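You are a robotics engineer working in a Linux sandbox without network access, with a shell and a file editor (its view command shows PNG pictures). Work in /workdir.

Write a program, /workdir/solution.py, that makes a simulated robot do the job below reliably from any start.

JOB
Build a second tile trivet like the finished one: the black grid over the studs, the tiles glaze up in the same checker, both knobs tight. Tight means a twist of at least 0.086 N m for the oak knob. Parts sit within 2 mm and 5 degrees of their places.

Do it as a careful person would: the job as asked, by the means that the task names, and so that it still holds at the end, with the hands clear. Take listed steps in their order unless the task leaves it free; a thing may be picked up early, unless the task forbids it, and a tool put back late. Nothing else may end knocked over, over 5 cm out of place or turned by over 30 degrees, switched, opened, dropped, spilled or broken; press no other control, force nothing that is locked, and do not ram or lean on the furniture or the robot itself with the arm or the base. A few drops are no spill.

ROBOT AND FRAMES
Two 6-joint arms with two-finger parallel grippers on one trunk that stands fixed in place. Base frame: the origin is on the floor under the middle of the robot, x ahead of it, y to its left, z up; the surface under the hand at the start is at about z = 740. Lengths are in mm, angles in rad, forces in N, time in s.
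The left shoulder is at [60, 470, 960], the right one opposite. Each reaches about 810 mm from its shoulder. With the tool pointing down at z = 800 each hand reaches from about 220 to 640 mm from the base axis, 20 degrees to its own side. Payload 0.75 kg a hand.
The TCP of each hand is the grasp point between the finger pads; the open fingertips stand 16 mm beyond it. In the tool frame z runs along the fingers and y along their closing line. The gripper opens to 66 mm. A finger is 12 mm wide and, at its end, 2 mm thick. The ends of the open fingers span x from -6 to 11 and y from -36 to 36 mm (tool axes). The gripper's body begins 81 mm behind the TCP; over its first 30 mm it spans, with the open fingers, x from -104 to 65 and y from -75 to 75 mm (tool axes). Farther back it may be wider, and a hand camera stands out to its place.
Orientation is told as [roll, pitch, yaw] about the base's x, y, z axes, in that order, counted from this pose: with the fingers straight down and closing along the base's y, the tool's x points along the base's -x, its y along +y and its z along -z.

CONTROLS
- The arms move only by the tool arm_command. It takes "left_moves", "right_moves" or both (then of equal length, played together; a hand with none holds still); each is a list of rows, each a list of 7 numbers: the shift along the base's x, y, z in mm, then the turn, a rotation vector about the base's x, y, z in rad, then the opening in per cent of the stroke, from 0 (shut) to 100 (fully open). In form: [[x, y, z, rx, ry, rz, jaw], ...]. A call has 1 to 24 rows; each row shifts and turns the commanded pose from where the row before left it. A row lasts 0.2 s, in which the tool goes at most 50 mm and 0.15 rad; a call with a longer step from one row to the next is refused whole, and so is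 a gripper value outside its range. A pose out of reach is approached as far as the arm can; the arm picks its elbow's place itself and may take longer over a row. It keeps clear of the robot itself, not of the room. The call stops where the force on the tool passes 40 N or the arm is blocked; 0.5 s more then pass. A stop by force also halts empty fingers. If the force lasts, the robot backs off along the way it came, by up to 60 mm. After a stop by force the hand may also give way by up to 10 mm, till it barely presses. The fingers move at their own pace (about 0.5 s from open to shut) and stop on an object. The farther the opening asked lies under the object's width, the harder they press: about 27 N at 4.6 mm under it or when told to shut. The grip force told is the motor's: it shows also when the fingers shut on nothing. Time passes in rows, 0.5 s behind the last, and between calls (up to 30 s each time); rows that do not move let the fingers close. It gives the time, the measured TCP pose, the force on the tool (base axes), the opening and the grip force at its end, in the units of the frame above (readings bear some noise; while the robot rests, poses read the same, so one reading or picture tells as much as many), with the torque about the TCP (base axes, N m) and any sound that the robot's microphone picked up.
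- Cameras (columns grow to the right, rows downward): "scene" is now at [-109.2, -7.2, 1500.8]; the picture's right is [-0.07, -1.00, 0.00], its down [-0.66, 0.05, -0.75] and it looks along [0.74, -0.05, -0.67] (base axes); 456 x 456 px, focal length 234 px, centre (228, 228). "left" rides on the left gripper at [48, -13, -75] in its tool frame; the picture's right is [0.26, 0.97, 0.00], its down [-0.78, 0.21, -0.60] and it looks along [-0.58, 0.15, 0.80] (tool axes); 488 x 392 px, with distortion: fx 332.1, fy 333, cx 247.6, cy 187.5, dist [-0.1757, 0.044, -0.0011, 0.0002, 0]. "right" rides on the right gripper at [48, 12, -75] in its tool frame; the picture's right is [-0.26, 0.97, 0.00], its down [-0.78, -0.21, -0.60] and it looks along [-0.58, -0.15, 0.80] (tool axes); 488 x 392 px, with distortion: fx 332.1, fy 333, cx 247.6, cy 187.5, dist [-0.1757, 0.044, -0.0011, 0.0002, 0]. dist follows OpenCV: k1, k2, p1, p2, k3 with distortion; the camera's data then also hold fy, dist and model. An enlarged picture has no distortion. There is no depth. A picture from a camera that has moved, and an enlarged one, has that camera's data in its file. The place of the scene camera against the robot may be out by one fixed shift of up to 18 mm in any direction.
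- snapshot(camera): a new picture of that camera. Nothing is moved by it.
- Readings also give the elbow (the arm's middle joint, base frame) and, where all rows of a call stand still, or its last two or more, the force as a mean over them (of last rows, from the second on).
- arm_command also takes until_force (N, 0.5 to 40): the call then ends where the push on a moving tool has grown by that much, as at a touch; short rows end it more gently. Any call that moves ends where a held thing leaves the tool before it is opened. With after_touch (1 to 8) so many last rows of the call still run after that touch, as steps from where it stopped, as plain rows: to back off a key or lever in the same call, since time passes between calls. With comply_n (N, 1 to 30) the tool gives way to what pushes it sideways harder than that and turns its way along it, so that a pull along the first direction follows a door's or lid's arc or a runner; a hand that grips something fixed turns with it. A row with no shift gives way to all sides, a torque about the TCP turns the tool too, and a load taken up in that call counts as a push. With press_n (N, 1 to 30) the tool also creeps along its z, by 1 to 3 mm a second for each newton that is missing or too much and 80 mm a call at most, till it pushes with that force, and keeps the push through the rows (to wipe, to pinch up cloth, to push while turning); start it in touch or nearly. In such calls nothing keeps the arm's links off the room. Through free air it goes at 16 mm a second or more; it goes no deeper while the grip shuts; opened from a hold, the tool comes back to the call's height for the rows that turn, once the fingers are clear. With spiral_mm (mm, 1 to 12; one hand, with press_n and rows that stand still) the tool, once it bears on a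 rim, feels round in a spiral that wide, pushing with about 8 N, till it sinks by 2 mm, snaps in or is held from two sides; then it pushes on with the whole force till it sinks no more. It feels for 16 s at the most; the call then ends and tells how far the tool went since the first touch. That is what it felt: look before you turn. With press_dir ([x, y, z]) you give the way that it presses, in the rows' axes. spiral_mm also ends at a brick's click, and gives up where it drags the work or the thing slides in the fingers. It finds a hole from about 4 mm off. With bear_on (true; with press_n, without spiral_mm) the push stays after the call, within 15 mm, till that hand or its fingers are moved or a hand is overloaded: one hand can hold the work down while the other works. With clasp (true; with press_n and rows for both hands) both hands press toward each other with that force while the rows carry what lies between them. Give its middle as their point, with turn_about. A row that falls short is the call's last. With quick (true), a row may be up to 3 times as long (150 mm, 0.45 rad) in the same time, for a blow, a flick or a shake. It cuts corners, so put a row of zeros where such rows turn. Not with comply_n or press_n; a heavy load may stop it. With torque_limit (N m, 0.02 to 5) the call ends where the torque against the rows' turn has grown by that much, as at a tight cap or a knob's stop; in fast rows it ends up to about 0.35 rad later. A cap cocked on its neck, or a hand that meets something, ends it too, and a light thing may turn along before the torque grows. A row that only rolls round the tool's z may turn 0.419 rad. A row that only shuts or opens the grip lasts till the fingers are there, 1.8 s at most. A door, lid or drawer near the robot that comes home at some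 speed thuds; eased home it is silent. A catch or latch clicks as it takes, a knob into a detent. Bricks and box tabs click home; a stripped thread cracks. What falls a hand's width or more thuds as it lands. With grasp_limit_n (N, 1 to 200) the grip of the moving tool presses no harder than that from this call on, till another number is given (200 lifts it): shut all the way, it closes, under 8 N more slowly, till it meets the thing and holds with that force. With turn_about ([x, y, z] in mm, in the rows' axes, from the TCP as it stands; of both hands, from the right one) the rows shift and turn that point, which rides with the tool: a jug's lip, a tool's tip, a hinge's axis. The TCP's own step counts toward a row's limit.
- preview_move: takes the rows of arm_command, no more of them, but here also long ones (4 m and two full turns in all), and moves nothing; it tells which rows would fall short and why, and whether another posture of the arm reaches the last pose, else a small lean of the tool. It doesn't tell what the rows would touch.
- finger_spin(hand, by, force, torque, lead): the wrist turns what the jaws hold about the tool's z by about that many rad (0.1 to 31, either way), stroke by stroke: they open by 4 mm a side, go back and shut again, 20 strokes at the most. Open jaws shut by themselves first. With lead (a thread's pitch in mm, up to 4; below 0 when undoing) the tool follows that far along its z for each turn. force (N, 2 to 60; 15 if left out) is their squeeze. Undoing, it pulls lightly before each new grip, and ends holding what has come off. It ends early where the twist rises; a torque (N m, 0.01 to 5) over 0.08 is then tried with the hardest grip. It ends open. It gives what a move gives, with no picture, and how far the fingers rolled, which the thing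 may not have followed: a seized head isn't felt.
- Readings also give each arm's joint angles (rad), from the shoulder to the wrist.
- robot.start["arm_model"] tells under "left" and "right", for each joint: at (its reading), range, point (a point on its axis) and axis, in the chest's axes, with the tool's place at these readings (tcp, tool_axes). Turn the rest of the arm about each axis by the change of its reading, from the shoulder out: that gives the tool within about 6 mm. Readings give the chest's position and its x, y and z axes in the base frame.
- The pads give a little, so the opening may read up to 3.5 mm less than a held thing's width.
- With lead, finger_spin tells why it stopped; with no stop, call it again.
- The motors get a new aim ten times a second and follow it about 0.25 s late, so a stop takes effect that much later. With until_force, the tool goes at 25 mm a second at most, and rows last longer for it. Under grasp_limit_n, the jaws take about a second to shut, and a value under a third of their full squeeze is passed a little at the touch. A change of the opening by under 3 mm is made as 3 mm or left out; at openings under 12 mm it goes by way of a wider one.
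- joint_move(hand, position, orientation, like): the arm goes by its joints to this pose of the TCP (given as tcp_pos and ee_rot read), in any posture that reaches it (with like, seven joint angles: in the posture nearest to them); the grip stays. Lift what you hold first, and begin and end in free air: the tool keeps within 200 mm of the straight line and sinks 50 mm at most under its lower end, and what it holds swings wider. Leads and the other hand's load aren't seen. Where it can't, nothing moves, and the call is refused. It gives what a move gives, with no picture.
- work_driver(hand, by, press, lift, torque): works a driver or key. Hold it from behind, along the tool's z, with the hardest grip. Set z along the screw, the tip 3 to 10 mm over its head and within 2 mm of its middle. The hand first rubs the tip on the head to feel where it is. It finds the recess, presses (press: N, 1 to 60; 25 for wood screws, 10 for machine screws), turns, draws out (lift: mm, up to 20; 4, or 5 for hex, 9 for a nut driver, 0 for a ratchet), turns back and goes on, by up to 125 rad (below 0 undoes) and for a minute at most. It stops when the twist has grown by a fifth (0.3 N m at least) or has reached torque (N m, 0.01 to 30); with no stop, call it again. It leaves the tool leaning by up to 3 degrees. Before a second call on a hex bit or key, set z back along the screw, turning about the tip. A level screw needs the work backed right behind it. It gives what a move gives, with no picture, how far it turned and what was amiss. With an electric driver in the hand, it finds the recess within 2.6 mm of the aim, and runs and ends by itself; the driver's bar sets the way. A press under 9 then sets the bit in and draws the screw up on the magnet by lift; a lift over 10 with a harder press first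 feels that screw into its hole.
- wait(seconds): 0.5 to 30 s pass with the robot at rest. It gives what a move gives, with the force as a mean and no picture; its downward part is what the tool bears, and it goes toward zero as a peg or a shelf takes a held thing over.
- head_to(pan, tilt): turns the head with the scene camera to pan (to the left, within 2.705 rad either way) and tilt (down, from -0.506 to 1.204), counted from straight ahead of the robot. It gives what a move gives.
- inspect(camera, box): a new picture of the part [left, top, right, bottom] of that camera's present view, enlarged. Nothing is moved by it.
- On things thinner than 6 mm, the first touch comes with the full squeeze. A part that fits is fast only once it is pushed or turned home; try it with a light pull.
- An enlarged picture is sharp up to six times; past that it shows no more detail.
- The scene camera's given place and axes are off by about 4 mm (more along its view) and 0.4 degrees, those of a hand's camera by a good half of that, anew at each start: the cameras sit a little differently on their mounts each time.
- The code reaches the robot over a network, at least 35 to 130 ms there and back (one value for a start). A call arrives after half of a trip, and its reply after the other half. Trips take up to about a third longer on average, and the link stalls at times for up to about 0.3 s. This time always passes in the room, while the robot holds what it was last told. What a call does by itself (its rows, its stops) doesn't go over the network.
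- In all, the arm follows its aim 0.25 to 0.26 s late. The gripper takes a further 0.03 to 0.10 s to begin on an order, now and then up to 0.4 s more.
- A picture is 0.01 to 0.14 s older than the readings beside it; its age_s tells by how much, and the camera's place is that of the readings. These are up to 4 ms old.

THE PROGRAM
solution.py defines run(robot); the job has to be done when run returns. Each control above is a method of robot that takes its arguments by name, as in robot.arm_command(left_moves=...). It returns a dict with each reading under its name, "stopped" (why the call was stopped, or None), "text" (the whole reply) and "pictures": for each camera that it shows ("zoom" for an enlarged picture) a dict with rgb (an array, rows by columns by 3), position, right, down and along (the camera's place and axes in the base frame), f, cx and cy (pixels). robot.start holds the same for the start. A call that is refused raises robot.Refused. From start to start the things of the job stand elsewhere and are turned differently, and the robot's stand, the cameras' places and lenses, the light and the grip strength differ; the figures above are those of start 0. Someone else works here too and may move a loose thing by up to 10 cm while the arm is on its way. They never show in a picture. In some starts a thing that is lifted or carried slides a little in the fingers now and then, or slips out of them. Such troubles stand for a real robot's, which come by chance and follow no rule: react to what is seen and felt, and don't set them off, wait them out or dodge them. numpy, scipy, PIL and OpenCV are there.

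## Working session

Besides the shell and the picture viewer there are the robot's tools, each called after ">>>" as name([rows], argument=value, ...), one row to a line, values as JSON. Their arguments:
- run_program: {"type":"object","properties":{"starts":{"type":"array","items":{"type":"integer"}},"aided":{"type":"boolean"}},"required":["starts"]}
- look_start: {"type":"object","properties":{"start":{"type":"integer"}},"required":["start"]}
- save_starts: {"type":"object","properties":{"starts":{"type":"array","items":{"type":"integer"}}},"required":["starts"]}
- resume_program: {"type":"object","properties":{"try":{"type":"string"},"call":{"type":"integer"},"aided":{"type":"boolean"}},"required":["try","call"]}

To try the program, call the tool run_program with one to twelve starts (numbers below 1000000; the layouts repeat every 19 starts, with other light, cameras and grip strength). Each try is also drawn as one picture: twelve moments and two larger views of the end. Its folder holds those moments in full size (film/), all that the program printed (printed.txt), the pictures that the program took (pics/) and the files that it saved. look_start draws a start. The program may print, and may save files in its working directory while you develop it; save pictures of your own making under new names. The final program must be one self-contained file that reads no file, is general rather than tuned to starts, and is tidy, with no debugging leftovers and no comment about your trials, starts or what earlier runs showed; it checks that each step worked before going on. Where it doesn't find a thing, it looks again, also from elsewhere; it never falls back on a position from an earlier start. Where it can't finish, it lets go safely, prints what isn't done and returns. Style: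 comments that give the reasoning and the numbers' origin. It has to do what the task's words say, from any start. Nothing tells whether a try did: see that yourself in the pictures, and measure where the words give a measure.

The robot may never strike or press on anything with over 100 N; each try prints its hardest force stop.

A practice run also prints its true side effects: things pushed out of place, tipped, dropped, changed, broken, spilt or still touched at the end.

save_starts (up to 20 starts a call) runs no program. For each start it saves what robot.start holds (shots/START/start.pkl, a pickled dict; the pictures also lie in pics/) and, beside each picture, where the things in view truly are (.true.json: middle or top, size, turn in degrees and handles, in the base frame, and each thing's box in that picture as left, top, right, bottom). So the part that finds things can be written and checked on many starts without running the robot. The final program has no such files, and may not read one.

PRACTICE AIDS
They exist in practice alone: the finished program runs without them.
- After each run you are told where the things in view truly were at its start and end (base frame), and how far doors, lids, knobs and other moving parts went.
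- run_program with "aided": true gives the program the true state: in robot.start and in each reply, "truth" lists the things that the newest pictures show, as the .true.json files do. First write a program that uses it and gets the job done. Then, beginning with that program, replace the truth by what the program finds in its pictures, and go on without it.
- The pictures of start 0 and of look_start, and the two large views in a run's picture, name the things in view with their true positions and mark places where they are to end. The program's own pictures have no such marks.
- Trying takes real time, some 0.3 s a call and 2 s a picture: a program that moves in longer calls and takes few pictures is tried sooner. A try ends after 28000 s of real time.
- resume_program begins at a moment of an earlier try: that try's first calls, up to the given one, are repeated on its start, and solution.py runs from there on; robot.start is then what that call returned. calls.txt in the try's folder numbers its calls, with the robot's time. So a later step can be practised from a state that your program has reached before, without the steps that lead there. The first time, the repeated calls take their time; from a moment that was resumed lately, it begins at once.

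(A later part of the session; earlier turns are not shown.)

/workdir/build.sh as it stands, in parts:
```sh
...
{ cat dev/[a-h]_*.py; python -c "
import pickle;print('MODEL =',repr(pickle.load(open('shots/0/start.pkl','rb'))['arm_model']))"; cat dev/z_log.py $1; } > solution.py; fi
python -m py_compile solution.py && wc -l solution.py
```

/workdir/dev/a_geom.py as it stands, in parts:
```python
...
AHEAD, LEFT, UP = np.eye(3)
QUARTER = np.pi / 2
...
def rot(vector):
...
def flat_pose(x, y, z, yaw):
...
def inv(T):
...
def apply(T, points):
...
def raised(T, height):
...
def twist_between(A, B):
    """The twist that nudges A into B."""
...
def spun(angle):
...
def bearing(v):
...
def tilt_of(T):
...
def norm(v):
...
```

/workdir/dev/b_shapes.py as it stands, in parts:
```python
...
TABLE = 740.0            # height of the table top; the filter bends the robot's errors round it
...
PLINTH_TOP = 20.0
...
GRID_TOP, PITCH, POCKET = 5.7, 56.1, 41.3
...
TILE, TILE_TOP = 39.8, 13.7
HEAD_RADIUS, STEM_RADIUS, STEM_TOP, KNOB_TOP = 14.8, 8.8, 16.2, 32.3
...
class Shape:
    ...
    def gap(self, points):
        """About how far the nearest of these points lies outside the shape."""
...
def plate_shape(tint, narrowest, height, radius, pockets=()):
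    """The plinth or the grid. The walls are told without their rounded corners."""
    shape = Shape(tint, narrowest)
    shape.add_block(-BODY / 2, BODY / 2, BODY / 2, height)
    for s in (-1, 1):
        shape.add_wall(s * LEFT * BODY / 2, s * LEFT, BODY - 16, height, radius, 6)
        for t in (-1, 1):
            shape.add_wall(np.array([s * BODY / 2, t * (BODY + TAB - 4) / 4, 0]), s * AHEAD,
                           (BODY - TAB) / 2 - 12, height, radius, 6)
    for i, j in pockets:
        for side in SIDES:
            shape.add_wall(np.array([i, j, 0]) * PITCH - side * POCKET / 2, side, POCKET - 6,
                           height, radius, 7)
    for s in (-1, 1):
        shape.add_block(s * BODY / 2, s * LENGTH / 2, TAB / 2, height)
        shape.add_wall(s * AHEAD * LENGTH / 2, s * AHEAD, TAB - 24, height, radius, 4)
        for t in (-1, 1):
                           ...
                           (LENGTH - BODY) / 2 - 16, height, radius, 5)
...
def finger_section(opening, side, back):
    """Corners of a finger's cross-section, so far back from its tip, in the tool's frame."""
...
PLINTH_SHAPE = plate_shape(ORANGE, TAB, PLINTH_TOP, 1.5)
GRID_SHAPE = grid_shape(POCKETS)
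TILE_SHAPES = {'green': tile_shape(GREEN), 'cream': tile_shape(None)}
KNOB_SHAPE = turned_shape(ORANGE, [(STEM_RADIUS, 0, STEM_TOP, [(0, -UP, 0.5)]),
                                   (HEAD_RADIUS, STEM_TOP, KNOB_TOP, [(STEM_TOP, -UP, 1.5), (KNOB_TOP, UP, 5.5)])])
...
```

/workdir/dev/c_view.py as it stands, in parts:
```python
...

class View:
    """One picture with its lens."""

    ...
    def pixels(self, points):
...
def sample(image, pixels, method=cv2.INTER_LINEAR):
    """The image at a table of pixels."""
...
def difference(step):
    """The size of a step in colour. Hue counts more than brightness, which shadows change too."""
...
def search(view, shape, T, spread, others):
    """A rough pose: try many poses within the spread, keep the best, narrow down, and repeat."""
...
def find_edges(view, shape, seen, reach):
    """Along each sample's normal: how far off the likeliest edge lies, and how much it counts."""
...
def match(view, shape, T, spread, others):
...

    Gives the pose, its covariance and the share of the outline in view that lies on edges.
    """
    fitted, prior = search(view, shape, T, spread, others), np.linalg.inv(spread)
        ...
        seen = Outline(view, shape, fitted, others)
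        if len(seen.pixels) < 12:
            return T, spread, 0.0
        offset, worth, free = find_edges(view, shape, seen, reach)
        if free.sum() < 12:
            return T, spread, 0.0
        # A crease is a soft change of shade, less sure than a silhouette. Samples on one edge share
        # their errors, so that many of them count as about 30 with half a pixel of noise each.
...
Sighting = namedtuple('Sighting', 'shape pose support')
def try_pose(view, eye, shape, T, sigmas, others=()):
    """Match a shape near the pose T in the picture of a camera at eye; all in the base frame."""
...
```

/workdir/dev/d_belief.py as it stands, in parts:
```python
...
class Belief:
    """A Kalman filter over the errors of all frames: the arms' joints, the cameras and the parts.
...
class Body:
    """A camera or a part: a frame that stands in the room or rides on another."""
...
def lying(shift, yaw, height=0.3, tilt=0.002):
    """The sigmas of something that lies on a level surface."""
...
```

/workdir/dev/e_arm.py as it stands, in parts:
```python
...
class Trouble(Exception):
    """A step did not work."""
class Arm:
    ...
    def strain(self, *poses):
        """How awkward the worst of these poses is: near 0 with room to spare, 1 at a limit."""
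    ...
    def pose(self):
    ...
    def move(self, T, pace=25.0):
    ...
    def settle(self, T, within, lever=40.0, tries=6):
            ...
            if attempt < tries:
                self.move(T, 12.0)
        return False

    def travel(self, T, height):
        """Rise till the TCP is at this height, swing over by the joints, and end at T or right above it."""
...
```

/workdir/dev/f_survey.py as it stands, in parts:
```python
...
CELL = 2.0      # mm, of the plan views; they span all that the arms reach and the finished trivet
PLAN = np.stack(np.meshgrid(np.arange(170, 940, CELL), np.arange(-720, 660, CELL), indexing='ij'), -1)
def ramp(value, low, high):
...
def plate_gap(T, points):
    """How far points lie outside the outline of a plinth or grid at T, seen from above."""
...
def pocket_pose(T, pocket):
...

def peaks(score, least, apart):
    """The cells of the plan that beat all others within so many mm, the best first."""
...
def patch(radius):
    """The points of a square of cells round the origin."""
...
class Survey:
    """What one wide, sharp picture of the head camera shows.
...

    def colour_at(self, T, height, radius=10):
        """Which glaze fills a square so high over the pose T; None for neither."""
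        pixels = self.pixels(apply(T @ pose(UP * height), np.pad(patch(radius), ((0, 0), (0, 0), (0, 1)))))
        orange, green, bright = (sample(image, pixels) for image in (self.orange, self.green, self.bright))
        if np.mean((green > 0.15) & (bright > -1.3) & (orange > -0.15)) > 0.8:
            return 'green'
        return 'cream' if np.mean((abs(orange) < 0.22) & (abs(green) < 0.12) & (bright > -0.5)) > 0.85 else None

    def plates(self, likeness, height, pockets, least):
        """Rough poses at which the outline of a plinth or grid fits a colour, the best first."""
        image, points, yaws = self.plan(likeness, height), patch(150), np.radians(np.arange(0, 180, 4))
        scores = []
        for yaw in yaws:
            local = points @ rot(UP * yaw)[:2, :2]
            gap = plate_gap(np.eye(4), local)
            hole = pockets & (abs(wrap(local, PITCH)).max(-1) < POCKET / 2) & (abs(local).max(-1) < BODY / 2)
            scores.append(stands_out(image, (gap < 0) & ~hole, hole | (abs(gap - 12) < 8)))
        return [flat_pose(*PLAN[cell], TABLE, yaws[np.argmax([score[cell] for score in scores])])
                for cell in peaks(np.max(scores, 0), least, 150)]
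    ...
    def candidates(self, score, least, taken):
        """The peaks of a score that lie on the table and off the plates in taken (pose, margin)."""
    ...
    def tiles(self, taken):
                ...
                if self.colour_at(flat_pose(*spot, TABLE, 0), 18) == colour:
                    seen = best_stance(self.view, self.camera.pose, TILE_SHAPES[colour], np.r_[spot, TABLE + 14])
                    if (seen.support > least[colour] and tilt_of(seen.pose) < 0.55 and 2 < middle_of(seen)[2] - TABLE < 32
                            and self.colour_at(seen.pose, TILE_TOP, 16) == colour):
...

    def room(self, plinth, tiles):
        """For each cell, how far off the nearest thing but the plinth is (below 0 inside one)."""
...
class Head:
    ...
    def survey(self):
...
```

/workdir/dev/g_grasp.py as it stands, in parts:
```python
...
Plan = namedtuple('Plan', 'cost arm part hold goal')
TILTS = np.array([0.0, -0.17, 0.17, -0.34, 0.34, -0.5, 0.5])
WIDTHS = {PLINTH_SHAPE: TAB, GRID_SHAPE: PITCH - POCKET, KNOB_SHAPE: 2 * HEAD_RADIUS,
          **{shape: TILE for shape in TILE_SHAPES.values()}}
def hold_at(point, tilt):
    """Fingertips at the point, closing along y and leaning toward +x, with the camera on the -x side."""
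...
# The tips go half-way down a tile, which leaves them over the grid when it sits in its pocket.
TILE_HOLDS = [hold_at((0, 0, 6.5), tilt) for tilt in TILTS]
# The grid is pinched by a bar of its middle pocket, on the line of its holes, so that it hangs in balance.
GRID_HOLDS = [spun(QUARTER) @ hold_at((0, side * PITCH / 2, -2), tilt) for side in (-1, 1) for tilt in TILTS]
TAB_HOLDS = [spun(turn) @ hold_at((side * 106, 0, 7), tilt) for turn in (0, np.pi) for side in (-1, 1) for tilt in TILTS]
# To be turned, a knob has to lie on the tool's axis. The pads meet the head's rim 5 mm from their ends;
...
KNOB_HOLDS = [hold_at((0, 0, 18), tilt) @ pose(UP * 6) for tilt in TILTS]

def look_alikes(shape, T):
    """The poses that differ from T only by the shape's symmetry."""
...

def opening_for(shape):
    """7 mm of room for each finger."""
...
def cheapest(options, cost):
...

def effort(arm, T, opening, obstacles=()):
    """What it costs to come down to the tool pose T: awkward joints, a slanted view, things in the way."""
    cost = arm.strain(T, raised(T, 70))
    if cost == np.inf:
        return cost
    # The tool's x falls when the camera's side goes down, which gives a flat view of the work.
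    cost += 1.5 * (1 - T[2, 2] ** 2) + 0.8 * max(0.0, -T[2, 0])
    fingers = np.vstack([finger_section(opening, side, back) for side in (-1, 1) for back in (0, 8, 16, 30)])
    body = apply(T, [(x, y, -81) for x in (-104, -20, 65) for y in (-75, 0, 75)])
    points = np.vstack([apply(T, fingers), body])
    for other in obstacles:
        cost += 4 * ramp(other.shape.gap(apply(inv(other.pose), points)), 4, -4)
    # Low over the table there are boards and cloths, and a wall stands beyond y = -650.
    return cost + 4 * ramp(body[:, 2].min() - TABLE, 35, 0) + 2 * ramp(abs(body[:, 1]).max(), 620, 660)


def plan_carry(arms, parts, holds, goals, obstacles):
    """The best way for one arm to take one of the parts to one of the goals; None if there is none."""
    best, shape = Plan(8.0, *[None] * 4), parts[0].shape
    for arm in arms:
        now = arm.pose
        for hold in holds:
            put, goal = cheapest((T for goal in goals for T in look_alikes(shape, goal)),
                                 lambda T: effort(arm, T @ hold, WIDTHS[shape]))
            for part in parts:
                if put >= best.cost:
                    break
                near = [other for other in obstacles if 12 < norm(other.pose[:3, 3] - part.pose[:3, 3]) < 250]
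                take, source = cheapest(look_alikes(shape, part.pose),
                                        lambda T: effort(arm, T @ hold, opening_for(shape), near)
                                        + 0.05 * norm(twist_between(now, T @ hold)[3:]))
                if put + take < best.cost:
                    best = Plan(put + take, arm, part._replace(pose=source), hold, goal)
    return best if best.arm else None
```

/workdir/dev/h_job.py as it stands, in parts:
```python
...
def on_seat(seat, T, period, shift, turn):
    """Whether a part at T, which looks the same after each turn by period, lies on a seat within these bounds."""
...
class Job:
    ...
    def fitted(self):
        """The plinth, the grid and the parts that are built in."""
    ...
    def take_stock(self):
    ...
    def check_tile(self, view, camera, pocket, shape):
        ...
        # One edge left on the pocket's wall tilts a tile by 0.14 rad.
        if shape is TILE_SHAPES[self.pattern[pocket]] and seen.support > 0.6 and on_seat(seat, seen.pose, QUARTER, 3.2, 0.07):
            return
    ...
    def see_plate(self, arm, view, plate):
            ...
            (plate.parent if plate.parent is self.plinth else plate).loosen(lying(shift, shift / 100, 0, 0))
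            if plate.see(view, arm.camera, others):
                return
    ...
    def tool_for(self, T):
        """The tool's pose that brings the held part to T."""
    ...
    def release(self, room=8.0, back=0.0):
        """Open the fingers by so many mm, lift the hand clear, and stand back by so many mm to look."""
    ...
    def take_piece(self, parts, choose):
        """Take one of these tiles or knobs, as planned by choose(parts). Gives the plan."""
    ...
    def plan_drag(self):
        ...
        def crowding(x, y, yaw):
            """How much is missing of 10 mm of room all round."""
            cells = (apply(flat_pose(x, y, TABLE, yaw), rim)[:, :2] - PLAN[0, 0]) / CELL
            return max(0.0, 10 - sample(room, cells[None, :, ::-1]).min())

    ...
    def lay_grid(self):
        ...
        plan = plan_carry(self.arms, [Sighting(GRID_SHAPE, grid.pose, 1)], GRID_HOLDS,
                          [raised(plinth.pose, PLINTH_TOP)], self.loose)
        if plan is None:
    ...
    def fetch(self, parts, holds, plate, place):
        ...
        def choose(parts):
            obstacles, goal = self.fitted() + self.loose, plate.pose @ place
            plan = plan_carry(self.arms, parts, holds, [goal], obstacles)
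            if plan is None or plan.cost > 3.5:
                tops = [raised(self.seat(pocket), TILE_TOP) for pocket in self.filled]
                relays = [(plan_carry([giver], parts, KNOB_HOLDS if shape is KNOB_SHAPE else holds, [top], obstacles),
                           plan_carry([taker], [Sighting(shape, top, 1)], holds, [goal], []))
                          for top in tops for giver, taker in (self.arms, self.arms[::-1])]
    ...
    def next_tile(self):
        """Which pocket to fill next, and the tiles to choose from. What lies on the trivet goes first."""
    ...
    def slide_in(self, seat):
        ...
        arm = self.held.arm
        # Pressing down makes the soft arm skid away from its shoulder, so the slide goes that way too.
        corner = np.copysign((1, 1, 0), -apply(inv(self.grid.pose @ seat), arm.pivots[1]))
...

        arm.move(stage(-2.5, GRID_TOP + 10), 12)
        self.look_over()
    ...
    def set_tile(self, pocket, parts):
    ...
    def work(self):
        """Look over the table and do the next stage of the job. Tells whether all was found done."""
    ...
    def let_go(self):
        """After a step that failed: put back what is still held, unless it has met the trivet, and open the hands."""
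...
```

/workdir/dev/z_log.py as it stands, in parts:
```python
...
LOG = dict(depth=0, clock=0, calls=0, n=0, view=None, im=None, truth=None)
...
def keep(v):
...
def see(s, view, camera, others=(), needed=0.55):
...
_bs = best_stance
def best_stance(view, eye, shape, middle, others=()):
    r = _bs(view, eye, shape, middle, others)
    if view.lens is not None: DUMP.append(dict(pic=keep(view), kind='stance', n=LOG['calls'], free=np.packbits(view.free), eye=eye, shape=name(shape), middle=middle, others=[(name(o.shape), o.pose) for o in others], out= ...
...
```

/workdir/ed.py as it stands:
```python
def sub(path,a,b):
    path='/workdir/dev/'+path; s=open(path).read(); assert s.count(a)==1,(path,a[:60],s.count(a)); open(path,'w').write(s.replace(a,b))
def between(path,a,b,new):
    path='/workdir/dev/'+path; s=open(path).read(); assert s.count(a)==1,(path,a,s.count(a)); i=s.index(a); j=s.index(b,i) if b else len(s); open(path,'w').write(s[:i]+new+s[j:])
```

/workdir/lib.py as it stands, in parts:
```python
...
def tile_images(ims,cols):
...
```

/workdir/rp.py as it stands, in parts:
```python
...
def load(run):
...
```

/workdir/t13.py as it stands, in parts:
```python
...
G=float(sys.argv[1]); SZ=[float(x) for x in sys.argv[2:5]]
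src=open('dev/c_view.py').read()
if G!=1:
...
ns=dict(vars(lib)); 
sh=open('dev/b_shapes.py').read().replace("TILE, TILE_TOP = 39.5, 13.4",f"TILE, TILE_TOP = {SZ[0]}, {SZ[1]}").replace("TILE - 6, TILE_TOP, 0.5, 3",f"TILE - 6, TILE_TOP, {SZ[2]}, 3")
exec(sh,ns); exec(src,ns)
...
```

```bash
cd /workdir && python - <<'E'
import glob,re,numpy as np
for key in ('settle:','travel:','push:'):
    F=[]
    for f in glob.glob('runs/02[3-6]*/log.txt'):
        for l in open(f):
            if key in l:
                m=re.search(r'F\[(.*?)\]',l)
                if m: F.append([float(x) for x in m.group(1).split()])
    F=np.array(F); print(key,len(F),np.percentile(F[:,2],[0,1,50,95,99,100]),np.percentile(np.hypot(F[:,0],F[:,1]),[50,95,99,100]))
import pickle
m=pickle.load(open('shots/0/start.pkl','rb'))['arm_model']['left']; print(np.round(m['range'],2).tolist())
E
ls runs/025_start19 | grep -v '^d0' ; ls runs/025_start19/pics | tail -5; tail -4 runs/025_start19/log.txt | cut -c1-200; tail -4 runs/026_start22/log.txt | cut -c1-200; tail -2 runs/025_start19/calls.txt | cut -c1-100; tail -2 runs/026_start22/calls.txt | cut -c1-100; cat t4.py rp.py
```

```text
settle: 337 [-8.   -8.    3.    5.   14.84 32.  ] [ 4.47213595 17.26229156 22.40972448 29.83286778]
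travel: 358 [-9.   -6.43 -0.    2.    4.    5.  ] [13.52754728 22.11342076 23.38200607 24.08318916]
push: 181 [-9.  -8.   5.  13.  26.4 37. ] [12.80624847 20.51828453 22.38685713 24.41311123]
[[-3.05, 3.05], [-1.82, 1.22], [0.0, 0.0], [0.03, 3.11], [-3.05, 3.05], [-1.83, 2.2], [-3.05, 3.05]]
calls.txt
dump.pkl
film
film.png
log.txt
pics
printed.txt
solution.py
754_zoom.png
755_zoom.json
755_zoom.png
756_zoom.json
756_zoom.png
 627  1160   check head (1, 0) True 1.00 xy1.1 z0.1 t1.1 y0.1 TRUE z766 t0
 627  1160   check head (1, 1) True 0.98 xy0.8 z-0.1 t0.3 y0.2 TRUE z766 t0
 627  1160 take_stock: edge 302.0 on True filled 7 loose c[612 221 748]0.95 c[ 300 -136  746]0.73 c[464 -98 748]0.69 k[ 468 -476  738]0.94 k[ 374 -410  740]0.91
 627  1160 cpu 222
 652  1044   check head (1, 0) True 1.00 xy1.2 z0.3 t0.4 y-0.0 TRUE z766 t0
 652  1044   check head (1, 1) True 0.93 xy1.4 z0.7 t0.5 y0.1 TRUE z766 t0
 652  1044 take_stock: edge 260.0 on True filled 8 loose k[ 462 -574  738]0.95 k[ 362 -568  738]0.95
 652  1044 cpu 106
704 1160.0 s inspect
705 1171.7 s inspect
729 1053.6 s inspect
730 1053.7 s inspect
from lib import *
D=pickle.load(open('mosaics.pkl','rb')); ims=[]
for s,p,truth,C in D:
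    t0=time.time(); B=Belief(); v=View(p); cam=Body(B,v.told,[10]*3+[.007]*3); S=Survey(v,cam)
    P=S.plinths(); G=S.grids(); pl=Body(B,P[0],lying(6,.05),None,PLINTH_SHAPE); pl.see(v,cam)
    pats=[[S.colour_at(pocket_pose(T,k),PLINTH_TOP+TILE_TOP) for k in POCKETS] for T in G]; gi=int(np.argmax([q.count(None) for q in pats]))
    gr=Body(B,raised(G[gi],RAILS),lying(6,.05),None,GRID_SHAPE); gr.see(v,cam); S=Survey(v,cam); G=S.grids()
    taken=[(g,45) for g in G if norm(g[:2,3]-gr.position[:2])>50]+[(pl.pose,10)]
    T=S.tiles(taken); K=S.knobs(taken); room=S.room(pl.pose,T)
    tr=[t for t in truth if t['name'].split()[-1] in('tile','knob')]; Ct=C@inv(cam.pose)
    def err(x,h):
        c=apply(Ct@x.pose,[0,0,h]); t=min(tr,key=lambda t:norm(c-t['centre'])); return x.support,norm(c-t['centre']),np.degrees(tilt_of(x.pose)),t['tilt']
    E=np.array([err(x,7) for x in T]+[err(x,16) for x in K]); ok=E[:,1]<15
    print(s[-7:],len(P),len(G),'edge',S.edge,'true',ok.sum(),f'minsup {E[ok,0].min():.2f} maxerr {E[ok,1].max():.0f}','tilts',[(round(e[2]),int(e[3])) for e in E[ok] if max(e[2:])>4],'false',E[~ok,0][:5],(~ok[len(T):]).sum(),f'{time.time()-t0:.1f}s')
    ims.append(np.clip(128+room*3,0,255).astype(np.uint8)[::-2,::-2]//(1+(room[::-2,::-2]<0)).astype(np.uint8))
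cv2.imwrite('v/a.png',tile_images(ims,4))
from lib import *
import json,os,re
SH={'plinth':PLINTH_SHAPE,'grid':GRID_SHAPE,'knob':KNOB_SHAPE,'stud':STUD_SHAPE,**TILE_SHAPES}
def load(run):
    D=pickle.load(open(run+'/dump.pkl','rb'))
    calls=[int(l.split()[0]) for l in open(run+'/calls.txt') if 'snapshot' in l]
    pics=sorted((p for p in glob.glob(run+'/pics/*.png') if 'zoom' not in p and not os.path.basename(p).startswith('000')),key=lambda p:int(os.path.basename(p).split('_')[0]))
    M=dict(zip(calls,pics))
    for d in D: d['file']=M.get(d['n'],'pic' in d); d['run']=run
    return D
def view_of(d):
    if 'pic' in d: j=dict(d['pic'],rgb=cv2.imdecode(d['pic']['png'],1))
    else: j=json.load(open(d['file'][:-4]+'.json')); j['rgb']=cv2.imread(d['file'])[...,::-1]
    v=View(j); v.free=np.unpackbits(d['free'])[:v.free.size].reshape(v.free.shape); return v
def others_of(d): return [(SH[n],inv(d['eye'])@T) for n,T in d['others']]
```

```bash
cd /workdir && cp -r dev dev_bak_0430 && python - <<'E'
from ed import *
# --- view
sub('c_view.py',"""    Gives the pose, its covariance and the share of the outline in view that lies on edges.
""","""    Gives the pose, its covariance and its support: the share of the outline in view that lies on edges.
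""")
sub('c_view.py',"""        if len(seen.pixels) < 12:
            return T, spread, 0.0
        offset, worth, free = find_edges(view, shape, seen, reach)
        if free.sum() < 12:
            return T, spread, 0.0
""","""        if len(seen.pixels) < 12:
            return T, spread, OUT_OF_VIEW
        offset, worth, free = find_edges(view, shape, seen, reach)
        if free.sum() < 12:
            return T, spread, OUT_OF_VIEW
""")
sub('c_view.py',"""class View:
""","""OUT_OF_VIEW = -1.0      # the support of a fit where too little of the shape shows to tell


class View:
""")
between('c_view.py',"def best_stance(",None,'''def tipped(angle, count, period=2 * np.pi):
    """Axes that are tipped over by an angle, in so many directions."""
    return [rot(UP * period * k / count) @ rot(LEFT * angle) for k in range(count)]


# Ways to stand, the likeliest first: the axes to try, the doubt in their tilt and yaw, and a bonus.
# A knob stands on its stem, rocks on its dome or lies on its side.
KNOB_STANCES = [([np.eye(3)], 0.005, 0.01, 0.18), (tipped(np.pi, 1), 0.1, 0.01, 0.03), (tipped(QUARTER, 8), 0.15, 0.25, 0.0)]
# A tile lies flat or leans from a board to the table; once it has fallen, it may stand on edge or lean steeply.
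TILE_STANCES = [(tipped(0, 3, QUARTER), 0.005, 0.2, 0.07), (tipped(0.3, 12), 0.1, 0.2, 0.0),
                (tipped(QUARTER, 6, np.pi), 0.01, 0.2, 0.03), (tipped(0.7, 12) + tipped(1.15, 12), 0.15, 0.2, -0.04)]


def best_stance(view, eye, shape, middle, others=(), doubt=4.0, fallen=True):
    """Find how a tile or knob stands whose middle is known to about so many mm. A tile may come out face down."""
    tries = []
    for stances, tilt, yaw, bonus in KNOB_STANCES if shape is KNOB_SHAPE else TILE_STANCES[:4 if fallen else 2]:
        for axes in stances:
            seen = try_pose(view, eye, shape, pose(middle, axes) @ pose(-centre_of(shape)), lying(doubt, yaw, doubt, tilt), others)
            if tilt_of(seen.pose) >= 0.6 * tilt_of(pose(axes=axes)):      # else it is an earlier stance again
                tries.append((seen.support + bonus, seen))
        score, best = max(tries, key=lambda entry: entry[0])
        if score > 0.93:
            break
    return best


def centre_of(shape):
    return UP * (KNOB_TOP if shape is KNOB_SHAPE else TILE_TOP) / 2


def middle_of(part):
    return apply(part.pose, centre_of(part.shape))


def facing(part, way):
    """A tile's outline is the same either way up: this is the one with its glaze toward that way."""
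    if part.shape is KNOB_SHAPE or part.pose[:3, 2] @ way > 0:
        return part
    return part._replace(pose=part.pose @ pose(UP * TILE_TOP, rot(LEFT * np.pi)))


def upright(part):
    """Whether a part can go to its place in one grasp: the hand leans by half a radian at the most."""
    return tilt_of(part.pose) < 0.55


''')
sub('b_shapes.py',"""                           height, radius, 7)""","""                           height, radius, 4)""")
sub('e_arm.py',"""                self.move(T, 12.0)
        return False""","""                self.move(T, 12.0)
                if self.force[2] > 20:      # friction alone shows as 8 N at the most
                    raise Trouble('the hand has come down on something')
        return False""")
sub('f_survey.py',"np.r_[spot, TABLE + 14])","np.r_[spot, TABLE + 14], fallen=False)")
sub('f_survey.py',"tilt_of(seen.pose) < 0.55 and","upright(seen) and")
# --- grasp
between('g_grasp.py',"def effort(",None,'''def effort(arm, T, opening, obstacles=()):
    """What it costs to come down to the tool pose T: awkward joints, a slanted view, things in the way."""
    fingers = apply(T, np.vstack([finger_section(opening, side, back) for side in (-1, 1) for back in (0, 8, 16, 30)]))
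    body = apply(T, GRIPPER_BODY)
    if T[2, 2] > -0.5 or body[:, 2].min() < TABLE + 10:
        return np.inf
    cost = arm.strain(T, raised(T, 70))
    if cost == np.inf:
        return cost
    # The tool's x falls when the camera's side goes down, which gives a flat view of the work.
    cost += 1.5 * (1 - T[2, 2] ** 2) + 0.8 * max(0.0, -T[2, 0]) + 3 * max(0.0, abs(T[2, 1]) - 0.3)
    for other in obstacles:
        cost += 4 * ramp(other.shape.gap(apply(inv(other.pose), np.vstack([fingers, body]))), 4, -4)
    # Low over the table there are boards and cloths, and a wall stands beyond y = -650.
    return cost + 3 * ramp(body[:, 2].min() - TABLE, 35, 10) + 2 * ramp(abs(body[:, 1]).max(), 620, 660)


def effort_to_take(arm, part, hold, obstacles):
    """The cost of taking a part by a hold, and which of the part's look-alike poses goes with it."""
    near = [other for other in obstacles if 12 < norm(other.pose[:3, 3] - part.pose[:3, 3]) < 250]
    now = arm.pose
    return cheapest(look_alikes(part), lambda T: effort(arm, T @ hold, opening_for(part.shape), near)
                    + 0.05 * norm(twist_between(now, T @ hold)[3:]))


def dipped(arm, seat, shift, height, dip=0.11):
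    """A tile over its seat, shifted toward one corner and dipped by it; that dip lowers it by 4.4 mm.

    Pressing down makes the soft arm skid away from its shoulder, so it is the corner that lies that way.
    """
    corner = np.copysign((1, 1, 0), -apply(inv(seat), arm.pivots[1]))
    return seat @ pose(shift * corner + UP * height, rot(np.cross(UP, corner) * dip))


def plan_carry(arms, parts, holds, goal, obstacles):
    """The best way for one arm to take one of the parts to the goal; None if there is none."""
    best, shape = Plan(8.0, *[None] * 4), parts[0].shape

    def effort_to_put(T):
        dip = arm.strain(dipped(arm, T, 3, 8) @ hold) if shape in TILE_SHAPES.values() else 0.0
        return effort(arm, T @ hold, WIDTHS[shape]) + 0.5 * dip

    for arm in arms:
        for hold in holds:
            put, end = cheapest(look_alikes(Sighting(shape, goal, 1)), effort_to_put)
            for part in parts:
                if put < best.cost:
                    take, start = effort_to_take(arm, part, hold, obstacles)
                    if put + take < best.cost:
                        best = Plan(put + take, arm, part._replace(pose=start), hold, end)
    return best if best.arm else None


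def resting(shape, spot, axes):
    """The pose in which a part with these axes just touches the table, with its middle over the spot."""
    return pose(np.r_[spot - (axes @ centre_of(shape))[:2], TABLE - (np.vstack(shape.corners) @ axes[2]).min()], axes)


def plan_turn(arms, part, room, obstacles):
    """The best way to set a fallen part down on bare table, a quarter turn nearer to upright if that can be done.

    The hand takes it leaning one way and leaves it leaning the other; the last 0.1 rad it tips by itself.
    """
    best, shape = Plan(30.0, *[None] * 4), part.shape
    stances = [(6 * turns, axes) for turns, angle in enumerate((0.1, QUARTER + 0.1, np.pi))
               for side in (-1, 1) for axes in tipped(side * angle, 8)]

    def crowding(T):
        """What isn't bare table is taken to be up to 35 mm high."""
        body = apply(T, GRIPPER_BODY)
        return 3 * (ramp(body[:, 2] - TABLE, 50, 20) * ramp(look_up(room, body), 25, 0)).max()

    for arm in arms:
        score = np.minimum(room, 100) + 200 - 0.3 * abs(norm(PLAN - arm.pivots[1, :2]) - 360)
        spots = [PLAN[cell] for cell in peaks(score * (room > 40), 0, 80)[:3]]
        goals = [(left, resting(shape, spot, axes)) for spot in spots for left, axes in stances]
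        for hold in TURNING_HOLDS[shape is KNOB_SHAPE]:
            take, start = effort_to_take(arm, part, hold, obstacles)
            if take < best.cost:
                take += crowding(start @ hold)
                put, goal = cheapest((goal for goal in goals if take + goal[0] < best.cost), lambda goal: goal[0]
                                     + effort(arm, goal[1] @ hold, WIDTHS[shape]) + crowding(goal[1] @ hold))
                if take + put < best.cost:
                    best = Plan(take + put, arm, part._replace(pose=start), hold, goal[1])
    return best if best.arm else None


''')
between('g_grasp.py',"def look_alikes(","def opening_for",'''# A fallen tile or knob is taken across its middle or its head, from any side.
TURNING_HOLDS = [[hold_at(UP * height, tilt) @ pose(UP * deeper) for tilt in np.radians(np.arange(-180, 180, 5))]
                 for height, deeper in ((TILE_TOP / 2, 0), (22, 5))]
GRIPPER_BODY = [(x, y, -81) for x in (-104, -20, 65) for y in (-75, -38, 0, 38, 75)]


def look_alikes(part):
    """The poses that differ from a part's only by its symmetry. Among a knob's is one with its y level."""
    T, count = part.pose, 4 if part.shape in TILE_SHAPES.values() else 2
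    if part.shape is KNOB_SHAPE:
        T, count = T @ spun(bearing(T[2, :2]) * (tilt_of(T) > 0.1)), 12
    return [T @ spun(2 * np.pi * k / count) for k in range(count)]


''')
sub('g_grasp.py',"""for tilt in TILTS]


# A fallen""","""for tilt in TILTS]
# A fallen""")
sub('f_survey.py',"def peaks(",'''def look_up(image, points):
    """A plan view's values under these points."""
    return sample(image, ((points[:, :2] - PLAN[0, 0]) / CELL)[None, :, ::-1])[0]


def peaks(''')
sub('h_job.py',"""            cells = (apply(flat_pose(x, y, TABLE, yaw), rim)[:, :2] - PLAN[0, 0]) / CELL
            return max(0.0, 10 - sample(room, cells[None, :, ::-1]).min())""","""            return max(0.0, 10 - look_up(room, apply(flat_pose(x, y, TABLE, yaw), rim)).min())""")
E
cat > dev/x_drop.py <<'E'

def _run(robot):
    job = Job(robot); rng = np.random.default_rng(int(robot.start['left_tcp_pos'][0] * 10) + SEED); data = []
    def stock():
        try: job.take_stock()
        except Trouble: pass
        data.append(dict(pic=keep(job.survey.view), eye=job.head.camera.pose, truth=LOG['truth'], plinth=job.plinth.pose, model=job.model, pattern=job.pattern, filled=job.filled))
        data[-1]['truth'] = robot.snapshot(camera='scene')['truth']
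        pickle.dump(data, open('drops.pkl', 'wb'))
    stock()
    for k in range(3): job.set_tile(*job.next_tile())
    stock()
    for k in range(8):
        try:
            parts = [p for p in job.loose if upright(p) and plate_gap(job.plinth.pose, p.pose[:3, 3]) > 30 and (p.shape is KNOB_SHAPE) == (k >= 6)]
            part = parts[rng.integers(len(parts))]
            goal = job.plinth.pose @ pose((rng.uniform(-130, 130), rng.choice([-1, 1]) * rng.uniform(40, 110), 20))
            if goal[0, 3] < job.survey.edge + 70: goal[0, 3] += 150
            holds = KNOB_HOLDS if part.shape is KNOB_SHAPE else TILE_HOLDS
            def choose(ps):
                p = plan_carry(job.arms, ps, holds, goal, job.fitted() + job.loose) or plan_carry(job.arms, ps, holds, raised(ps[0].pose, 10), [])
                if p is None: raise Trouble('reach')
                return p
            plan = job.take_piece([part], choose); arm = plan.arm
            arm.move(raised(arm.pose, 30), 10); T = job.tool_for(raised(plan.goal, 45)); arm.travel(T, T[2, 3])
            for s in rng.permutation([-1, 1]):
                T2 = T @ pose(axes=rot(LEFT * s * rng.uniform(0.3, 0.75)))
                if T2[2, 2] < -0.7 and arm.strain(T2) < 2: arm.move(T2); break
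            job.release(20)
        except Trouble: job.let_go()
        stock()
SEED = 0
E
python - <<'E'
import sys; sys.path.insert(0,'/workdir')
from ed import *
sub('h_job.py',"""                          [raised(plinth.pose, PLINTH_TOP)], self.loose)""","""                          raised(plinth.pose, PLINTH_TOP), self.loose)""")
sub('h_job.py',"plan = plan_carry(self.arms, parts, holds, [goal], obstacles)","plan = plan_carry(self.arms, parts, holds, goal, obstacles)")
sub('h_job.py',"else holds, [top], obstacles)","else holds, top, obstacles)")
sub('h_job.py',"holds, [goal], []))","holds, goal, []))")
between('h_job.py',"        # Pressing down makes the soft arm skid","        arm.move(stage(-2.5, GRID_TOP + 10)","""
        def stage(*place):
            return self.tool_for(dipped(arm, self.grid.pose @ seat, *place))

""")
sub('h_job.py',"seen.support > 0.6 and on_seat(seat, seen.pose, QUARTER, 3.2, 0.07)","seen.support > 0.7 and on_seat(seat, seen.pose, QUARTER, 2.2, 0.07)")
sub('h_job.py',"if plate.see(view, arm.camera, others):","if plate.see(view, arm.camera, others) or plate.support == OUT_OF_VIEW:")
sub('z_log.py',"""def best_stance(view, eye, shape, middle, others=()):
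    r = _bs(view, eye, shape, middle, others)""","""def best_stance(view, eye, shape, middle, others=(), *a, **k):
    r = _bs(view, eye, shape, middle, others, *a, **k)""")
E
./build.sh dev/x_drop.py
```

```text
1907 solution.py
```

>>> resume_program(try="024_start22", call=75, aided=true)

```text
start 22: the program ran to its end; ended at 554 s after 298 calls; force stops 0; side effects: none; picture: runs/027_start22/film.png
truly, at the start (base frame, mm): bare oak plinth middle [432.0, -78.0, 758.0], turned 135.0 degrees; black tile grid middle [419.0, -399.0, 764.0], turned -92.0 degrees; green tile middle [366.0, 272.0, 756.0], turned -94.0 degrees; cream tile middle [366.0, 124.0, 756.0], turned -89.0 degrees; green tile middle [366.0, 198.0, 756.0], turned -87.0 degrees; cream tile middle [440.0, 124.0, 756.0], turned -86.0 degrees; green tile middle [440.0, 272.0, 756.0], turned -91.0 degrees; cream tile middle [440.0, 198.0, 756.0], turned -93.0 degrees; green tile middle [514.0, 199.0, 756.0], turned -90.0 degrees; cream tile middle [514.0, 125.0, 756.0], turned -92.0 degrees; green tile middle [514.0, 273.0, 756.0], turned -88.0 degrees; oak knob middle [352.0, -564.0, 756.0], turned -106.0 degrees; oak knob middle [452.0, -570.0, 756.0], turned 17.0 degrees; grid board middle [419.0, -399.0, 750.0], turned -92.0 degrees; tile board middle [440.0, 198.0, 744.0], turned -90.0 degrees
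truly, at the end (base frame, mm): bare oak plinth middle [360.0, -54.0, 758.0], turned 89.0 degrees; black tile grid middle [359.0, -55.0, 762.0], turned 89.0 degrees; green tile middle [440.0, -35.0, 772.0], turned 14.0 degrees; cream tile middle [360.0, 2.0, 766.0], turned 179.0 degrees; green tile middle [417.0, -2.0, 786.0], turned -93.0 degrees; cream tile middle [435.0, 42.0, 760.0], turned 89.0 degrees; green tile middle [305.0, 3.0, 766.0], turned 89.0 degrees; cream tile middle [304.0, -54.0, 766.0], turned -91.0 degrees; green tile middle [515.0, 198.0, 756.0], turned -90.0 degrees; cream tile middle [515.0, 124.0, 756.0], turned -92.0 degrees; green tile middle [406.0, 6.0, 772.0], turned -91.0 degrees; oak knob middle [352.0, -564.0, 756.0], turned -106.0 degrees; oak knob middle [408.0, -60.0, 773.0], turned 104.0 degrees; grid board middle [419.0, -399.0, 750.0], turned -92.0 degrees
[ WARN:0@16.281] global loadsave.cpp:1617 imencodeWithMetadata Unsupported depth image for selected encoder is fallbacked to CV_8U.
 295   546 cpu 80
```

>>> resume_program(try="024_start4", call=73, aided=true)

```text
start 4: the program ran to its end; ended at 586 s after 290 calls; force stops 0; side effects: none; picture: runs/028_start4/film.png
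truly, at the start (base frame, mm): bare oak plinth middle [473.0, -17.0, 758.0], turned -38.0 degrees; black tile grid middle [433.0, -329.0, 764.0], turned -90.0 degrees; green tile middle [389.0, 334.0, 756.0], turned -92.0 degrees; cream tile middle [381.0, 186.0, 756.0], turned -169.0 degrees; green tile middle [392.0, 260.0, 756.0], turned -85.0 degrees; cream tile middle [470.0, 189.0, 756.0], turned -84.0 degrees; green tile middle [463.0, 337.0, 756.0], turned -89.0 degrees; cream tile middle [466.0, 263.0, 756.0], turned -91.0 degrees; green tile middle [540.0, 266.0, 756.0], turned -88.0 degrees; cream tile middle [543.0, 192.0, 756.0], turned -90.0 degrees; green tile middle [537.0, 340.0, 756.0], turned -86.0 degrees; oak knob middle [361.0, -461.0, 765.0], turned -90.0 degrees; oak knob middle [316.0, -521.0, 756.0], turned 115.0 degrees; tile board middle [466.0, 263.0, 744.0], turned -88.0 degrees; grid board middle [433.0, -329.0, 750.0], turned -90.0 degrees
truly, at the end (base frame, mm): bare oak plinth middle [360.0, -4.0, 758.0], turned -88.0 degrees; black tile grid middle [361.0, -5.0, 762.0], turned 92.0 degrees; green tile middle [417.0, -3.0, 766.0], turned 2.0 degrees; cream tile middle [358.0, 51.0, 766.0], turned -177.0 degrees; green tile middle [515.0, -40.0, 747.0], turned 180.0 degrees; cream tile middle [470.0, 197.0, 756.0], turned -173.0 degrees; green tile middle [302.0, 49.0, 766.0], turned 92.0 degrees; cream tile middle [457.0, 20.0, 760.0], turned 92.0 degrees; green tile middle [439.0, -47.0, 772.0], turned -88.0 degrees; cream tile middle [540.0, 193.0, 756.0], turned 1.0 degrees; green tile middle [537.0, 340.0, 756.0], turned -86.0 degrees; oak knob middle [487.0, -142.0, 753.0], turned -137.0 degrees; oak knob middle [430.0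, -115.0, 756.0], turned 28.0 degrees; grid board middle [433.0, -329.0, 750.0], turned -90.0 degrees; tile board middle [466.0, 263.0, 744.0], turned -88.0 degrees
[ WARN:0@107.860] global loadsave.cpp:1617 imencodeWithMetadata Unsupported depth image for selected encoder is fallbacked to CV_8U.
 287   575 cpu 104
```

```bash
cd /workdir && python - <<'E'
from lib import *
ims=[]
for r in ('027_start22','028_start4'):
    D=pickle.load(open(f'runs/{r}/drops.pkl','rb')); d=D[-1]
    v=View(dict(d['pic'],rgb=cv2.imdecode(d['pic']['png'],1)))
    c=v.pixels(apply(inv(d['eye']),d['plinth'][:3,3]+(40,0,0))).astype(int)
    ims.append(cv2.resize(cv2.imdecode(d['pic']['png'],1)[c[1]-150:c[1]+130,c[0]-170:c[0]+170,::-1],None,fx=2,fy=2,interpolation=cv2.INTER_CUBIC))
    print(r,len(D),[(t['name'][:5],t['centre'],t['tilt']) for t in d['truth'] if ('tile' in t['name'][-4:] or 'knob' in t['name']) and t['tilt']>3])
cv2.imwrite('v/a.png',np.hstack(ims))
E
python sm.py 027 028
```

```text
027_start22 10 [('cream', [435.0, 42.0, 760.0], 59), ('oak k', [408.0, -60.0, 773.0], 72)]
028_start4 10 [('green', [515.0, -40.0, 747.0], 180), ('cream', [457.0, 20.0, 760.0], 62), ('oak k', [487.0, -142.0, 753.0], 71)]
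== runs/027_start22 295   546 cpu 80 grid tries 0 knob tries 0 tiles 3 stock 10
== runs/028_start4 287   575 cpu 104 grid tries 0 knob tries 0 tiles 3 stock 10
```

View /workdir/v/a.png

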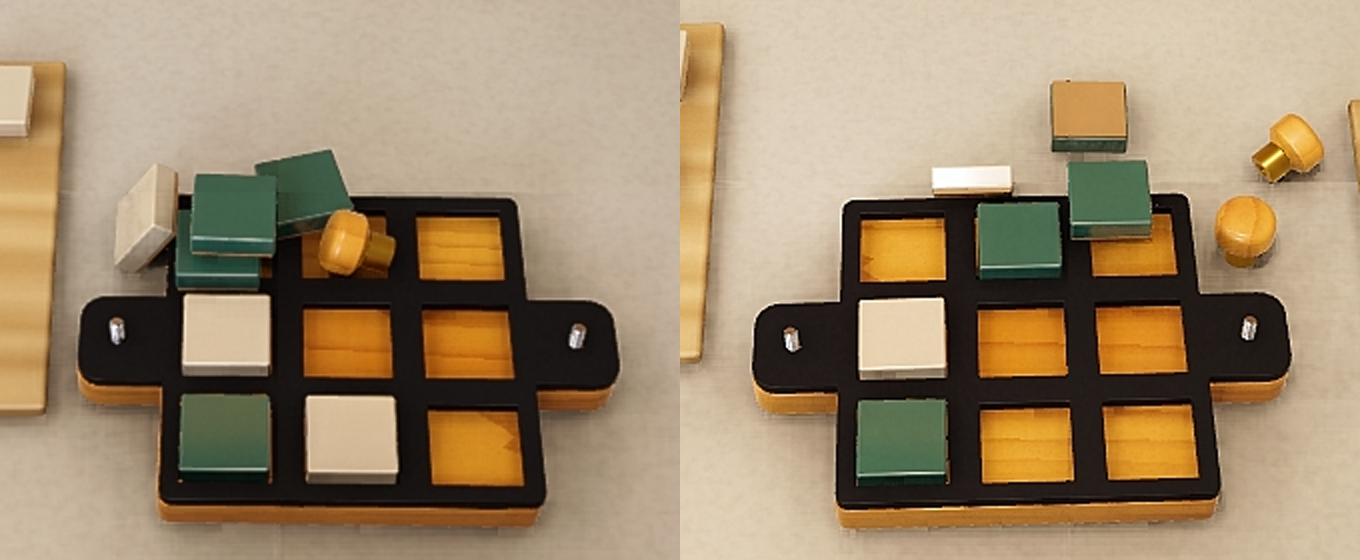

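```bash
cd /workdir && python - <<'E'
from ed import *
between('f_survey.py',"    def colour_at(","    def plates(",'''    def colour_at(self, T, height, radius=10):
        """What fills a square so high over the pose T: a glaze, a tile's bare clay or oak; None if it is mixed."""
        pixels = self.pixels(apply(T @ pose(UP * height), np.pad(patch(radius), ((0, 0), (0, 0), (0, 1)))))
        orange, green, bright = (sample(image, pixels) for image in (self.orange, self.green, self.bright))
        kinds = {'green': (green > 0.15) & (bright > -1.3) & (orange > -0.15),
                 'cream': (abs(orange) < 0.22) & (abs(green) < 0.12) & (bright > -0.5),
                 'clay': (abs(orange - 0.45) < 0.2) & (green < 0), 'oak': orange > 0.65}
        return next((kind for kind, mask in kinds.items() if mask.mean() > 0.82), None)

    def glazed(self, part):
        """A tile that was found by its outline alone gets its colour and its upper side from the face that shows."""
        shown = facing(part, self.camera.position - middle_of(part))
        colour = self.colour_at(shown.pose, TILE_TOP)
        if part.shape is not KNOB_SHAPE and colour in TILE_SHAPES:
            return shown._replace(shape=TILE_SHAPES[colour])
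        return facing(part, -shown.pose[:3, 2] if colour == 'clay' else UP)

''')
sub('f_survey.py',"    def room(self",'''    def changes(self, before, known, plinth):
        """Points at which something has come to lie since an earlier survey, but for the known parts."""
        unexplained = np.ones(self.bright.shape, np.float32)
        for part in known:
            corners = self.pixels(apply(part.pose, np.vstack(part.shape.corners)))
            cv2.fillConvexPoly(unexplained, cv2.convexHull(corners.round().astype(np.int32)), 0)
        points = []
        for height, on_trivet in ((14, False), (36, True)):
            now, then = (cv2.GaussianBlur(survey.plan(survey.log, height), (0, 0), 0.8) for survey in (self, before))
            # A place that a part has left has changed too, but has no edges any more.
            edges = ramp(np.hypot(*(difference(step) for step in np.gradient(now, axis=(0, 1)))), 0.02, 0.06)
            changed = ramp(difference(now - then), 0.06, 0.2) * cv2.dilate(edges, np.ones((9, 9)))
            score = cv2.GaussianBlur(changed * self.plan(unexplained, height), (0, 0), 5)
            for spot in self.candidates(score, 0.3, []):
                if abs(plate_gap(plinth, spot)) < 25 or (plate_gap(plinth, spot) < 0) == on_trivet:
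                    points.append((look_up(score, spot[None])[0], np.r_[spot, TABLE + height]))
        return [point for _, point in sorted(points, key=lambda entry: -entry[0])[:12]]

    def room(self''')
E
cat > t8.py <<'E'
from lib import *
def S(d):
    v=View(dict(d['pic'],rgb=cv2.imdecode(d['pic']['png'],1))); B=Belief(); return Survey(v,Body(B,d['eye'],[1]*6))
for r in sys.argv[1:]:
    D=pickle.load(open(f'runs/{r}/drops.pkl','rb')); SS=[S(d) for d in D]
    for k in range(2,len(D)):
        d,s=D[k],SS[k]; ref=SS[k-1]; ref.camera=s.camera
        tr=lambda d:[t for t in d['truth'] if t['name'].split()[-1] in('tile','knob')]
        pl=[t for t in d['truth'] if 'plinth' in t['name']][0]; off=np.r_[d['plinth'][:2,3]-pl['centre'][:2],0]
        new=[t for t in tr(d) if min(norm(np.array(t['centre'])-u['centre']) for u in tr(D[k-1]))>8]
        if not new: continue
        t=new[0]; c=t['centre']+off; shape=KNOB_SHAPE if 'knob' in t['name'] else TILE_SHAPES['cream']
        G=raised(d['plinth'],20); seated=[Sighting(TILE_SHAPES['cream'],pocket_pose(G,p),1) for p in d['filled']]
        others=[Sighting(PLINTH_SHAPE,d['plinth'],1),Sighting(GRID_SHAPE,G,1)]+seated
        t0=time.time(); P=s.changes(SS[0] if 0 else ref,seated,d['plinth']); out=[]
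        for p in P:
            f=s.glazed(best_stance(s.view,s.camera.pose,shape,p,others,7)); out.append((f.support,norm(middle_of(f)-c),np.degrees(tilt_of(f.pose)),norm(p-c),s.colour_at(facing(f,s.camera.position-middle_of(f)).pose,TILE_TOP)))
        print(k,t['name'],t['centre'],t['tilt'],f'{time.time()-t0:.0f}s',' | '.join(f'{a:.2f} e{b:.0f} t{c:.0f} p{e:.0f} {g}' for a,b,c,e,g in sorted(out,key=lambda o:-o[0])[:4]),len(out))
E
python t8.py 027_start22 028_start4; grep -h "take_stock:" runs/023*/log.txt runs/024*/log.txt | grep -o "[cgk]\[[^]]*\][01]\.[0-9]*" | sed 's/\[.*\]/ /' | sort | awk '{a[$1]=a[$1]" "$2} END{for(k in a) print k, substr(a[k],1,120)}'
```

```text
2 green tile [367.0, 189.0, 756.0] 0 6s 0.94 e17 t0 p28 green | 0.94 e22 t0 p35 green | 0.92 e24 t15 p34 green | 0.90 e6 t17 p21 green 5
3 cream tile [457.0, 123.0, 756.0] 0 9s 1.00 e2 t0 p25 cream | 1.00 e10 t0 p23 cream | 1.00 e2 t0 p29 cream | 0.99 e12 t0 p29 cream 9
4 cream tile [435.0, 41.0, 760.0] 60 26s 0.93 e36 t15 p21 None | 0.92 e33 t0 p23 None | 0.92 e33 t50 p15 None | 0.87 e47 t90 p20 oak 12
5 green tile [407.0, 6.0, 772.0] 0 18s 1.00 e7 t0 p17 green | 1.00 e16 t38 p22 green | 1.00 e8 t0 p15 green | 1.00 e40 t41 p39 None 12
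6 green tile [440.0, -35.0, 772.0] 0 15s 1.00 e50 t38 p43 None | 0.97 e17 t0 p25 green | 0.94 e3 t0 p12 green | 0.94 e1 t0 p18 green 12
7 green tile [417.0, -2.0, 786.0] 0 15s 1.00 e2 t0 p18 green | 1.00 e42 t0 p51 green | 1.00 e3 t0 p25 green | 0.97 e16 t18 p38 green 12
8 oak knob [425.0, 131.0, 765.0] 169 2s 0.97 e10 t0 p36 None | 0.96 e7 t0 p28 None | 0.96 e16 t0 p14 None | 0.95 e13 t0 p24 None 11
9 oak knob [408.0, -60.0, 773.0] 72 4s 0.70 e22 t178 p33 oak | 0.63 e51 t173 p29 oak | 0.62 e8 t0 p6 oak | 0.60 e22 t0 p25 oak 12
2 green tile [515.0, -40.0, 747.0] 180 20s 1.00 e2 t180 p15 clay | 1.00 e57 t51 p36 None | 0.98 e4 t180 p17 clay | 0.94 e306 t0 p334 cream 12
3 green tile [439.0, -47.0, 772.0] 0 16s 1.00 e1 t0 p16 green | 0.99 e15 t0 p24 green | 0.98 e7 t0 p14 green | 0.96 e18 t22 p22 green 12
4 cream tile [457.0, 20.0, 760.0] 62 25s 1.00 e13 t0 p6 None | 1.00 e35 t41 p28 None | 0.96 e31 t61 p29 oak | 0.94 e226 t130 p234 clay 12
7 green tile [417.0, -3.0, 766.0] 0 19s 1.00 e35 t52 p25 None | 1.00 e3 t0 p19 green | 0.97 e7 t0 p16 green | 0.95 e22 t38 p29 green 12
8 oak knob [430.0, -115.0, 756.0] 0 1s 0.94 e17 t0 p24 None | 0.94 e14 t0 p25 None | 0.94 e12 t0 p29 None | 0.94 e9 t0 p6 None 11
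9 oak knob [487.0, -142.0, 753.0] 71 4s 1.00 e16 t69 p25 None | 1.00 e13 t68 p19 None | 0.96 e2 t67 p10 None | 0.94 e54 t0 p36 None 12
k  0.90 0.90 0.90 0.90 0.91 0.91 0.91 0.91 0.91 0.91 0.91 0.91 0.91 0.91 0.91 0.91 0.91 0.91 0.91 0.91 0.91 0.91 0.91 0.91
c  0.74 0.78 0.84 0.86 0.87 0.87 0.87 0.88 0.89 0.89 0.89 0.90 0.90 0.90 0.91 0.91 0.91 0.91 0.91 0.91 0.92 0.92 0.92 0.92
g  0.69 0.70 0.70 0.71 0.71 0.71 0.73 0.74 0.74 0.74 0.76 0.76 0.76 0.76 0.77 0.77 0.78 0.78 0.79 0.79 0.79 0.81 0.81 0.82
```

```bash
cd /workdir && cat > t9.py <<'E'
from lib import *
def S(d):
    v=View(dict(d['pic'],rgb=cv2.imdecode(d['pic']['png'],1))); B=Belief(); return Survey(v,Body(B,d['eye'],[1]*6))
ims=[]
for r,ks in (('027_start22',(4,9)),('028_start4',(4,9))):
    D=pickle.load(open(f'runs/{r}/drops.pkl','rb'))
    for k in ks:
        s,ref=S(D[k]),S(D[k-1]); ref.camera=s.camera
        now,then=(cv2.GaussianBlur(x.plan(x.log,14),(0,0),0.8) for x in (s,ref))
        ims.append(np.clip(difference(now-then)*600,0,255).astype(np.uint8)[::-1,::-1])
cv2.imwrite('v/a.png',tile_images(ims,2))
E
python t9.py
```

```text
(no output)
```

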